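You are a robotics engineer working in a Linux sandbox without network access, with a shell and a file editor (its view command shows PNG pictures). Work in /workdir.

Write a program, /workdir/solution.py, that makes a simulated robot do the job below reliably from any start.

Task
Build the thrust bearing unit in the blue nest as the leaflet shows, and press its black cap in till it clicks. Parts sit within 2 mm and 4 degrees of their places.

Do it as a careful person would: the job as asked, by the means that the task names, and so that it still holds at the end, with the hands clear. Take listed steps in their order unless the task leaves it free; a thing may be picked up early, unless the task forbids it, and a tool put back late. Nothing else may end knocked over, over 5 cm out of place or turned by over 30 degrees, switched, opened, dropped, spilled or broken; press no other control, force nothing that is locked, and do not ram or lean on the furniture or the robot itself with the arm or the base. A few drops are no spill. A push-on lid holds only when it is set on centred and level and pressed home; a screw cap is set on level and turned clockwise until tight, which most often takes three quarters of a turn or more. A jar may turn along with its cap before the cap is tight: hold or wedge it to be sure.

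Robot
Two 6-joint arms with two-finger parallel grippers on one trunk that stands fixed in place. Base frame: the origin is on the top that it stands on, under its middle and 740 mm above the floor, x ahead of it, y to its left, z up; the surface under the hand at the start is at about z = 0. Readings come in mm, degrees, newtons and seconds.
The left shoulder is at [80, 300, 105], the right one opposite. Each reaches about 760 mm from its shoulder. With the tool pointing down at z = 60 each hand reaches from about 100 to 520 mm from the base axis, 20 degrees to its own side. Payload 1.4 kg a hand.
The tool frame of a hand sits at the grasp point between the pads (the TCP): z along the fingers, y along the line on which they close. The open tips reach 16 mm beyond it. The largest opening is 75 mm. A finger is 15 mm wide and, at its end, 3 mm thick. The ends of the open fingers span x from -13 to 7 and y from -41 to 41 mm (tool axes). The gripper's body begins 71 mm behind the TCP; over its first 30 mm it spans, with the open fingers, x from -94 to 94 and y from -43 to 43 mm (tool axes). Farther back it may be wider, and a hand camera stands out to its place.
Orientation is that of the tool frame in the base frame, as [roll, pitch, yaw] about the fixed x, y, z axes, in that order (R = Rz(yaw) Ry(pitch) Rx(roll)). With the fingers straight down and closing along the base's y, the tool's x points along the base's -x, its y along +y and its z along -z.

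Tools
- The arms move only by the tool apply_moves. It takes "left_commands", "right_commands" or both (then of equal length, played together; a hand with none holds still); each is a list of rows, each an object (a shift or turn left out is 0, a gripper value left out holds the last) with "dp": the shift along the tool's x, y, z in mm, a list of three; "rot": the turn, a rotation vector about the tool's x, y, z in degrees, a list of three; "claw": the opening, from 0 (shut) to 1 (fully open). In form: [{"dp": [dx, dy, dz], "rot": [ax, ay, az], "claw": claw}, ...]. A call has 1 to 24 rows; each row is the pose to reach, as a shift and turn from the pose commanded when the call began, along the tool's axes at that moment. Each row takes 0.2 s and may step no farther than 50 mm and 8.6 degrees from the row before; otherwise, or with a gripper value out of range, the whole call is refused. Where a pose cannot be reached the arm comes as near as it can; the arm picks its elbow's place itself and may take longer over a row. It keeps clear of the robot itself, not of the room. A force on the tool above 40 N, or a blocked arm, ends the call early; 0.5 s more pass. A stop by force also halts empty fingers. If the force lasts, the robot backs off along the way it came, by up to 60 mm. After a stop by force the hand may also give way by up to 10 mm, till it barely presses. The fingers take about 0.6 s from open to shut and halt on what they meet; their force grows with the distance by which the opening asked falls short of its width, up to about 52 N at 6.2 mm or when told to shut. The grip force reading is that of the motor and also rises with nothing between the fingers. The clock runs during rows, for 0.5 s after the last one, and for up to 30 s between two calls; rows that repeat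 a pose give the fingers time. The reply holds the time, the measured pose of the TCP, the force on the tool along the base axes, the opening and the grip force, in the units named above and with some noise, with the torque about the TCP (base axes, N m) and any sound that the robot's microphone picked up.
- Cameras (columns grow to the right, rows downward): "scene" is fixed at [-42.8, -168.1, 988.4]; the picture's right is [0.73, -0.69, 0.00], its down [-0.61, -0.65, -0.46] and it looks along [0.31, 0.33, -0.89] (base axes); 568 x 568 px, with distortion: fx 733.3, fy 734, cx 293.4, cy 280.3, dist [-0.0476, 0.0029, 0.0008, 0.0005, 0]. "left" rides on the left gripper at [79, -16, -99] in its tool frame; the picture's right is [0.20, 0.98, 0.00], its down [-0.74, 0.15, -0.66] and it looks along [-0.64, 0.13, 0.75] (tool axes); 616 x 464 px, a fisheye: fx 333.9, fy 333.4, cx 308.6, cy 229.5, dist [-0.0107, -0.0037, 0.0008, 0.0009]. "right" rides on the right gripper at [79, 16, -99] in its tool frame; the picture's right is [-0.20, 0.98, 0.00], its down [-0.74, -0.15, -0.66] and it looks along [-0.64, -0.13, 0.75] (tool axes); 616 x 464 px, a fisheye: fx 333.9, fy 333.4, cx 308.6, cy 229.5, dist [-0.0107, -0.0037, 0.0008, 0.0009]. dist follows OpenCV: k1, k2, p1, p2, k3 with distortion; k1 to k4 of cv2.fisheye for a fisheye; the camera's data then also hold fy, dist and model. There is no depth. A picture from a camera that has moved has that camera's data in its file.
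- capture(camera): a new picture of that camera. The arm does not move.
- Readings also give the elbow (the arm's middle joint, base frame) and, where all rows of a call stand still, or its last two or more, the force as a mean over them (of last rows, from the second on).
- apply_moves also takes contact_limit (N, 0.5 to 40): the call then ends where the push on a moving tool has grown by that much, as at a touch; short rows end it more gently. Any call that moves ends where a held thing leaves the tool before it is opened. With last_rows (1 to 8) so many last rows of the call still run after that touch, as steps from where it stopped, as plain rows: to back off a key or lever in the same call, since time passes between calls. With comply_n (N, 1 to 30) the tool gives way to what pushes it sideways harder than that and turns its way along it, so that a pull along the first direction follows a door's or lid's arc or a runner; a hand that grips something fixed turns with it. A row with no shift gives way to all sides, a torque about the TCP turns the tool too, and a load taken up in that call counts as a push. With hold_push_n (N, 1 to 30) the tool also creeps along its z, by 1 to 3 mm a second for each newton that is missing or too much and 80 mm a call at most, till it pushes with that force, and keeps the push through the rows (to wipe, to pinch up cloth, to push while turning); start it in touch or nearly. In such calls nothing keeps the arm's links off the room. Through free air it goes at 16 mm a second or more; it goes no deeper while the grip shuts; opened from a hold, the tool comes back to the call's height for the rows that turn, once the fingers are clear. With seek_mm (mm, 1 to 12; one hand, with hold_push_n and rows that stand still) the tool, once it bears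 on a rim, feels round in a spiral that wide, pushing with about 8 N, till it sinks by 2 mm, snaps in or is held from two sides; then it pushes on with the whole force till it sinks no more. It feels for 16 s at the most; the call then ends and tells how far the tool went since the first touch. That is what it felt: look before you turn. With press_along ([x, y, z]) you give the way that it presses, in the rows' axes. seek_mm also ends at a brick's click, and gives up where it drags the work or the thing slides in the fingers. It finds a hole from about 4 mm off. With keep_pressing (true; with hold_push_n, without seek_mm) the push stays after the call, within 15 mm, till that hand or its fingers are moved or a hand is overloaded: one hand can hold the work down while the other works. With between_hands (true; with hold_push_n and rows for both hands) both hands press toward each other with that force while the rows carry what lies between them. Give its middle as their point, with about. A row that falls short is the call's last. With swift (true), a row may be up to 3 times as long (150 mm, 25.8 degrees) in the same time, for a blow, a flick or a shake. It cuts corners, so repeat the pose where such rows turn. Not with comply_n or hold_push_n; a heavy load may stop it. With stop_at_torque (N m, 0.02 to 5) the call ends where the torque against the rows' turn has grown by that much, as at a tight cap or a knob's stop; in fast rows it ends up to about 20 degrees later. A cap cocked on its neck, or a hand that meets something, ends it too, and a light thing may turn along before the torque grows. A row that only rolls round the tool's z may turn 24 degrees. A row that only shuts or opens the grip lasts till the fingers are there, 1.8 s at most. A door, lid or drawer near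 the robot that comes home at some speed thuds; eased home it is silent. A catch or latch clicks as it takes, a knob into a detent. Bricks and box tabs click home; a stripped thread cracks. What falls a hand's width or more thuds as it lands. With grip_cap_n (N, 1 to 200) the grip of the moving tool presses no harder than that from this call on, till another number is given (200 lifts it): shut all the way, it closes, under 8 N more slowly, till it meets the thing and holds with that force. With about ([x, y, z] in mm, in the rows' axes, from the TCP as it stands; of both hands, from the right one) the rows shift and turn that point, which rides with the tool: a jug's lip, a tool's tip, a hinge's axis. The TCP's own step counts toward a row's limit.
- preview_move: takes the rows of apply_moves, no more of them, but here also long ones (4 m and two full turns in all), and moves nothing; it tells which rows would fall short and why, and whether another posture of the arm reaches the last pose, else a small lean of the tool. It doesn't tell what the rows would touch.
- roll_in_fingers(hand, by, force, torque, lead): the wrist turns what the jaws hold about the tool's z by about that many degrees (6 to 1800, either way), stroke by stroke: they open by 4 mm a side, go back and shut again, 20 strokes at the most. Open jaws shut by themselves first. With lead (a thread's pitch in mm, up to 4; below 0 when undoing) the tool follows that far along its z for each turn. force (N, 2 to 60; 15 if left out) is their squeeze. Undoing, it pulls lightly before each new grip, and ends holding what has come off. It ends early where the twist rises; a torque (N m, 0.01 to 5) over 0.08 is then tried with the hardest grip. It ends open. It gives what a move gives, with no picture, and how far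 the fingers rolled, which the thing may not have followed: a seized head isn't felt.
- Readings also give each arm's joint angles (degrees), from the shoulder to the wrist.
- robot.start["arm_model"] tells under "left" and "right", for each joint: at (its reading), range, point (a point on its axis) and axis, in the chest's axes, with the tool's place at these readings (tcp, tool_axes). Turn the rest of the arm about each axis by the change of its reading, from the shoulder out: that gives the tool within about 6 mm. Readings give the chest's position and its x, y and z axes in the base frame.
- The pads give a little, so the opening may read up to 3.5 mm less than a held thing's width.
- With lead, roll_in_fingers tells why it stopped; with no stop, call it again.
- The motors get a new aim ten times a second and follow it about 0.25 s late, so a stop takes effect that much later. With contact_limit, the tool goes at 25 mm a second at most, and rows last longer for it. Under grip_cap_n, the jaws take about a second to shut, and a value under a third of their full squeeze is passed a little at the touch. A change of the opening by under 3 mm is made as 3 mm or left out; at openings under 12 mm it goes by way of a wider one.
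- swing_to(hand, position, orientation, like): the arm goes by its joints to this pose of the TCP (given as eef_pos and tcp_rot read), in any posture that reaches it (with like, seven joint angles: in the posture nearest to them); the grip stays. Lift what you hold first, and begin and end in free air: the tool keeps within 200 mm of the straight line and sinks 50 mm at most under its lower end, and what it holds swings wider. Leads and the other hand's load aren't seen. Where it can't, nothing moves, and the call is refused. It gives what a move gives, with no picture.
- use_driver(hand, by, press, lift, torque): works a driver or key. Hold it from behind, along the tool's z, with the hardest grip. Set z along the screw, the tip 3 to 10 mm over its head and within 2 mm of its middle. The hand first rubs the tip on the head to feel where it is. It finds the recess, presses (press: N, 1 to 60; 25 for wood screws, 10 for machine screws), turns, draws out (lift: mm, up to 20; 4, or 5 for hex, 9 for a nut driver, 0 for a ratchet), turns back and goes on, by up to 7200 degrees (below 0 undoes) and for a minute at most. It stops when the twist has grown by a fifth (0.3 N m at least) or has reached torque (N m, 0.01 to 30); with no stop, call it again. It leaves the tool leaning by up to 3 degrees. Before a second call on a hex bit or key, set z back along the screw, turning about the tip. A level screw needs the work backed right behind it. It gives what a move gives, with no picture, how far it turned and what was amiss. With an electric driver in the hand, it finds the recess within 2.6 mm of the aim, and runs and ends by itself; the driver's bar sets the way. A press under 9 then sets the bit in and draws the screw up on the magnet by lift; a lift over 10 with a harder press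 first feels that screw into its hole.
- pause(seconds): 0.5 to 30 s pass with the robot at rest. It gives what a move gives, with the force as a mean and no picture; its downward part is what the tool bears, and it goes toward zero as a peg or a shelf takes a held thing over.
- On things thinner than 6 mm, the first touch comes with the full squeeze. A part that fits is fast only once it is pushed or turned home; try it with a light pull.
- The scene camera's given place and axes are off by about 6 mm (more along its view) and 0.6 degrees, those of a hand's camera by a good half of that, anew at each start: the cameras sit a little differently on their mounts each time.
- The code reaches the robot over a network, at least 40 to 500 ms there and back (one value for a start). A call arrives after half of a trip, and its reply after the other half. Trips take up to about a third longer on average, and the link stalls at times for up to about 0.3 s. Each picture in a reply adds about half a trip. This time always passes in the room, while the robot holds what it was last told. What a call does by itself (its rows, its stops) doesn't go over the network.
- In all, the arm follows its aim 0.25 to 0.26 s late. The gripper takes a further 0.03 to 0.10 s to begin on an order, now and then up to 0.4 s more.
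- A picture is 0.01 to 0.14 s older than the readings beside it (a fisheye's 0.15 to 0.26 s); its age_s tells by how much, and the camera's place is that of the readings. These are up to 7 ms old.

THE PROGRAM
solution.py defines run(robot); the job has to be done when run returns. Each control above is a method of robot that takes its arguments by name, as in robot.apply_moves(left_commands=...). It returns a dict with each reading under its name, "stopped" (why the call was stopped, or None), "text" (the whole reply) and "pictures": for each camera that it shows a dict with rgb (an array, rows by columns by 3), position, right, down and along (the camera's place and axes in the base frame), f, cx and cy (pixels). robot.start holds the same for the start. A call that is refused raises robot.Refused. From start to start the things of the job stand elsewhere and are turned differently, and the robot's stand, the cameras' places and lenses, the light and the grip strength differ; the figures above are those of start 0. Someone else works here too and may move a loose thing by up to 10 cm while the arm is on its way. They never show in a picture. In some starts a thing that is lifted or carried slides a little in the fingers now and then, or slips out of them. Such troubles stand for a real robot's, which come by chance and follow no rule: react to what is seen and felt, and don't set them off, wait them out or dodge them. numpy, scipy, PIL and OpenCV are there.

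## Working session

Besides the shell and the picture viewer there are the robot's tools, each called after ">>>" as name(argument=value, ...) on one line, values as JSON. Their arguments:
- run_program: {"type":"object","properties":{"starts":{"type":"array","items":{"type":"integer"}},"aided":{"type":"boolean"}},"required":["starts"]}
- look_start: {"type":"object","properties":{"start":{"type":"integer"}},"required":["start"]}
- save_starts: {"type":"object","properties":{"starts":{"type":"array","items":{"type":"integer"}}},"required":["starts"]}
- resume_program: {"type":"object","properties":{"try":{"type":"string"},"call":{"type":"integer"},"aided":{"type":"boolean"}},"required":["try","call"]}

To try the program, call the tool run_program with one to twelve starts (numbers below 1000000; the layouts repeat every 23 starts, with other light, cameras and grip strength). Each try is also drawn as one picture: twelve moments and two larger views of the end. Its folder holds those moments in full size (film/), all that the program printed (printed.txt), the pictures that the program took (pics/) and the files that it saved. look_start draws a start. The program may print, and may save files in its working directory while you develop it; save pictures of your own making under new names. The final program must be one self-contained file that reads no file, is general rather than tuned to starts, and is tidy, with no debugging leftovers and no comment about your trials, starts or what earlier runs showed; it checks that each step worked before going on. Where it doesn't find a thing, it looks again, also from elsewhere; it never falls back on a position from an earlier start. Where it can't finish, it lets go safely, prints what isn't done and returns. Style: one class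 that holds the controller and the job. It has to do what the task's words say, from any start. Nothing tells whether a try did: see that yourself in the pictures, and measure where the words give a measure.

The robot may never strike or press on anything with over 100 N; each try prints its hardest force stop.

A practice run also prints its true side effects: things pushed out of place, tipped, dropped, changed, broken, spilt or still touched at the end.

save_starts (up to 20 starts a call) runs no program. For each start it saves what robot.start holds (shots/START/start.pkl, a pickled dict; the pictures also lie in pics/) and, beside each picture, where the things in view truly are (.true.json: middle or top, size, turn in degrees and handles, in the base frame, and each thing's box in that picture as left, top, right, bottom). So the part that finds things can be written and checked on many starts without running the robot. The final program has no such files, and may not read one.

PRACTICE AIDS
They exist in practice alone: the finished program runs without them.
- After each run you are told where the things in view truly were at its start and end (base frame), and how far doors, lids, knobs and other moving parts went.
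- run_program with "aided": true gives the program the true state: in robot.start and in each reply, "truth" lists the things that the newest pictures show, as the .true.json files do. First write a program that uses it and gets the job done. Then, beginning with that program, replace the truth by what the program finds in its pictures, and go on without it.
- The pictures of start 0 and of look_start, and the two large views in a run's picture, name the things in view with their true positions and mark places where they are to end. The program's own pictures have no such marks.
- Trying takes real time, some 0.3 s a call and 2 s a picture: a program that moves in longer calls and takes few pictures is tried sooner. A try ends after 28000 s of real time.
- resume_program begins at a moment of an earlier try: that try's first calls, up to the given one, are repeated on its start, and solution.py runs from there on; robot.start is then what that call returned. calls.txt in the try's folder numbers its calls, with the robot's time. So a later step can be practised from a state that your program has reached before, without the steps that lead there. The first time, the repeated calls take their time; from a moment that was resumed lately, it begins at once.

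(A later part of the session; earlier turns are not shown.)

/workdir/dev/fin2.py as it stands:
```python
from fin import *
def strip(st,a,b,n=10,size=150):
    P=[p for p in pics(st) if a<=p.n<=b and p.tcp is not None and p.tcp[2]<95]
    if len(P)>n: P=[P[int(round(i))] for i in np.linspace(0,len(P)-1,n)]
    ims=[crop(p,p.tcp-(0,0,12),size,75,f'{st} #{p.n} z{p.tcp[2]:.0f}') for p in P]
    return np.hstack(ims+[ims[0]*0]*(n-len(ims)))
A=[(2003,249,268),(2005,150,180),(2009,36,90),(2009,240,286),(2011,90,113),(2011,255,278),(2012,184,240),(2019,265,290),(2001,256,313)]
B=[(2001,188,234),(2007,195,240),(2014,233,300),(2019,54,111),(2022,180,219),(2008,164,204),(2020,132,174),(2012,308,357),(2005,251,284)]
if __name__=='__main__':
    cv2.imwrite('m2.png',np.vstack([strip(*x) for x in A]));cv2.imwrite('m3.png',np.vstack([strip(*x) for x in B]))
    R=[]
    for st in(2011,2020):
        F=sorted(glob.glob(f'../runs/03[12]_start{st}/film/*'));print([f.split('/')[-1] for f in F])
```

View /workdir/dev/m2.png

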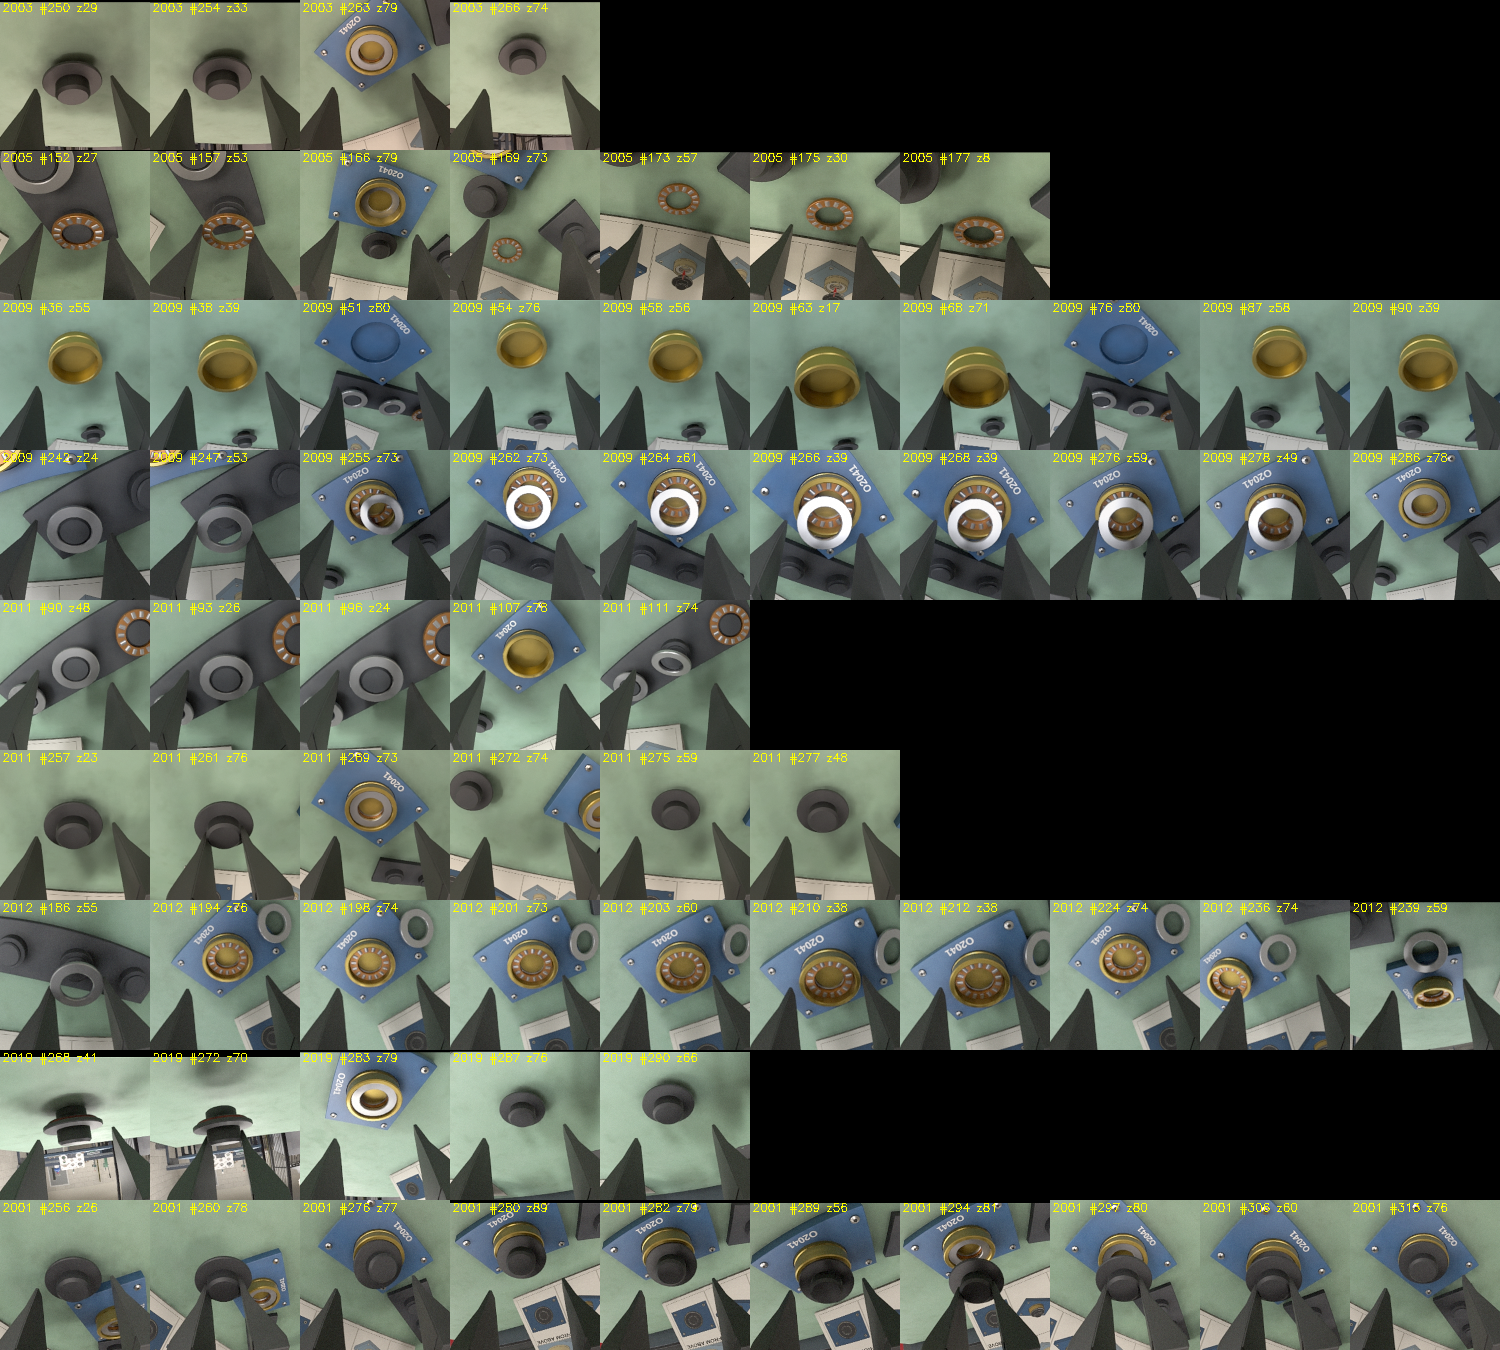

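View /workdir/dev/m3.png

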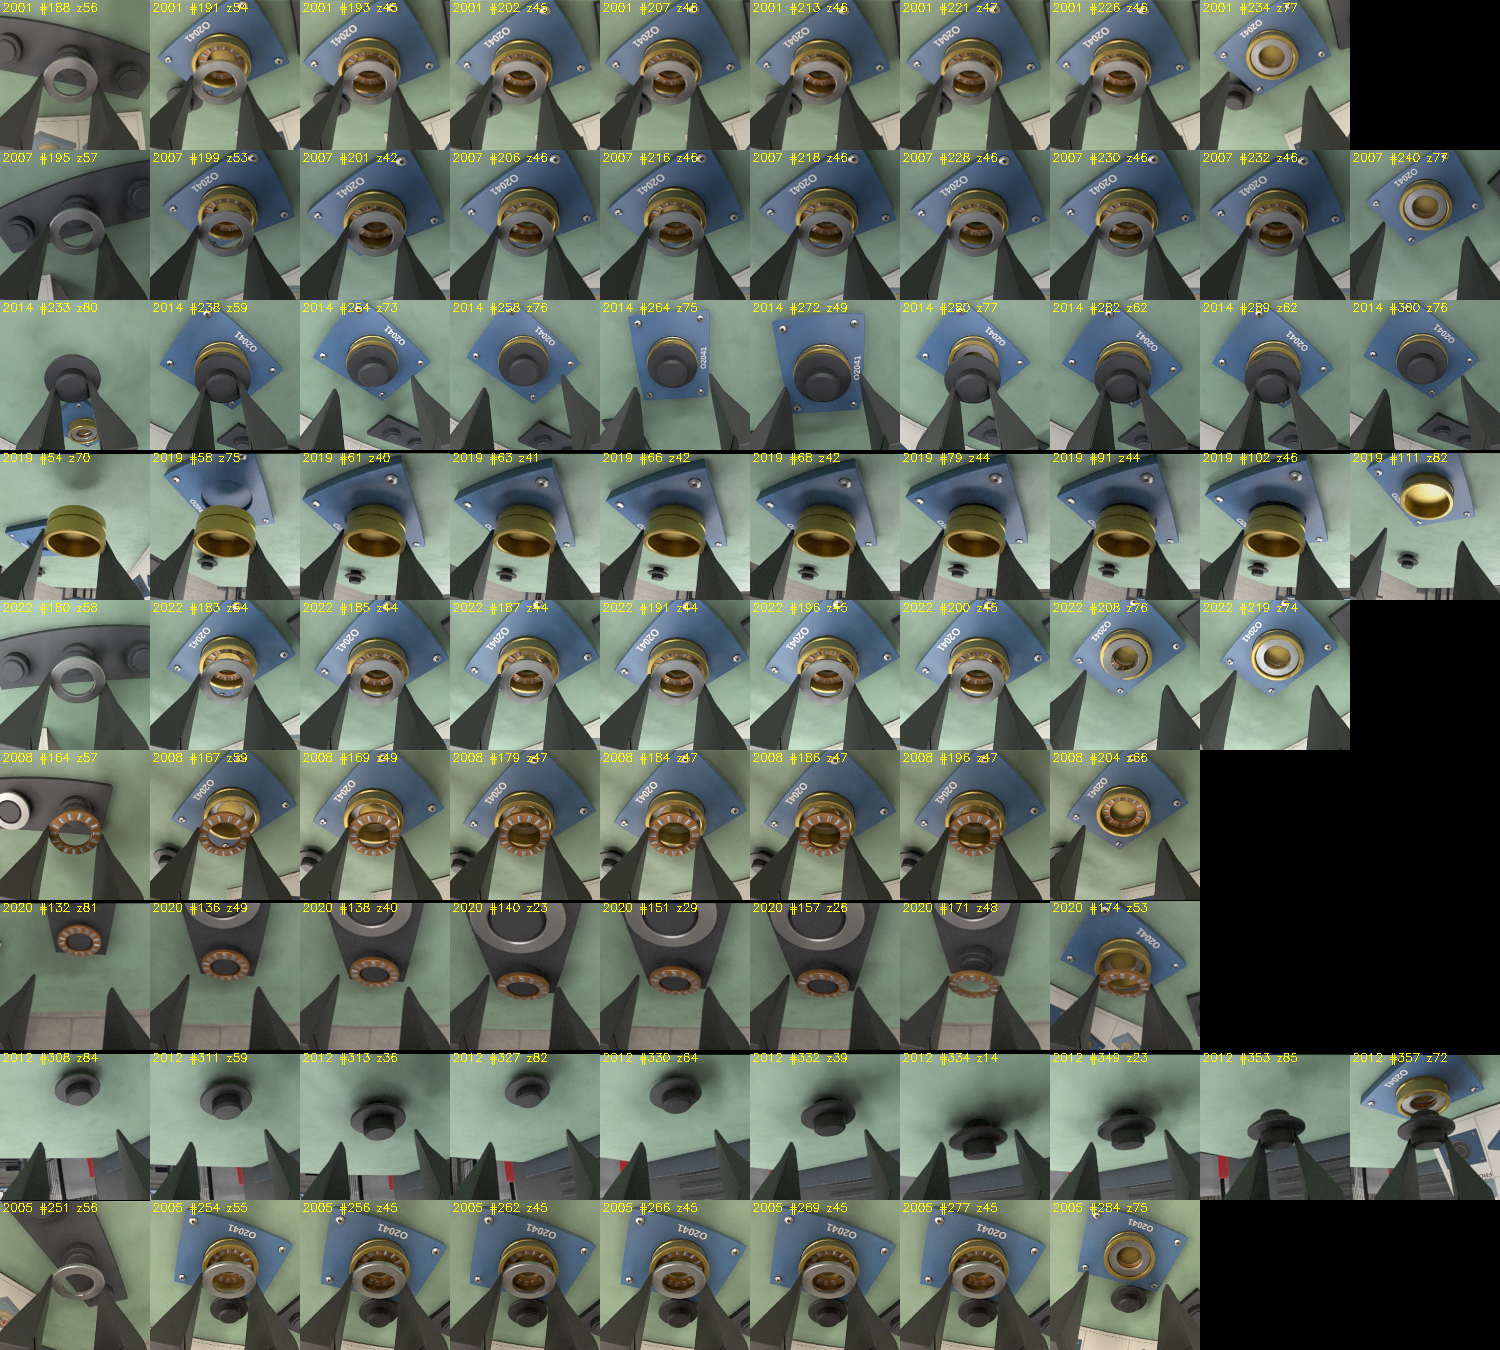

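```bash
cd /workdir/dev; cat > fin3.py <<'E'
from fin2 import *
R=[]
for k in (0,-1):
    R.append(np.hstack([cv2.resize(cv2.imread(sorted(glob.glob(f'../runs/03[12]_start{st}/film/*'))[k]),(480,480)) for st in(2011,2020,2021)]))
R+= [strip(2014,236,262,8,180),strip(2012,194,224,8,180),strip(2012,308,334,8,180)]
cv2.imwrite('m2.png',np.vstack(R))
E
python3 fin3.py; ls ../runs/032_start2014/pics/*.png | sed 's/.*\///' | awk -F_ '$1>=230&&$1<=262' | tr '\n' ' '; echo; cmp ../solution.py ../runs/032_start2022/solution.py && echo same; grep -nE 'open\(|import |truth|pickle|imwrite' ../solution.py
```

```text
233_right.png 236_right.png 238_right.png 246_right.png 254_right.png 258_right.png 261_right.png 
same
5:from contextlib import suppress
6:from itertools import product
7:from types import SimpleNamespace
9:import cv2
10:import numpy as np
11:from numpy.linalg import inv, norm
12:from scipy.spatial.transform import Rotation
```

View /workdir/dev/m2.png

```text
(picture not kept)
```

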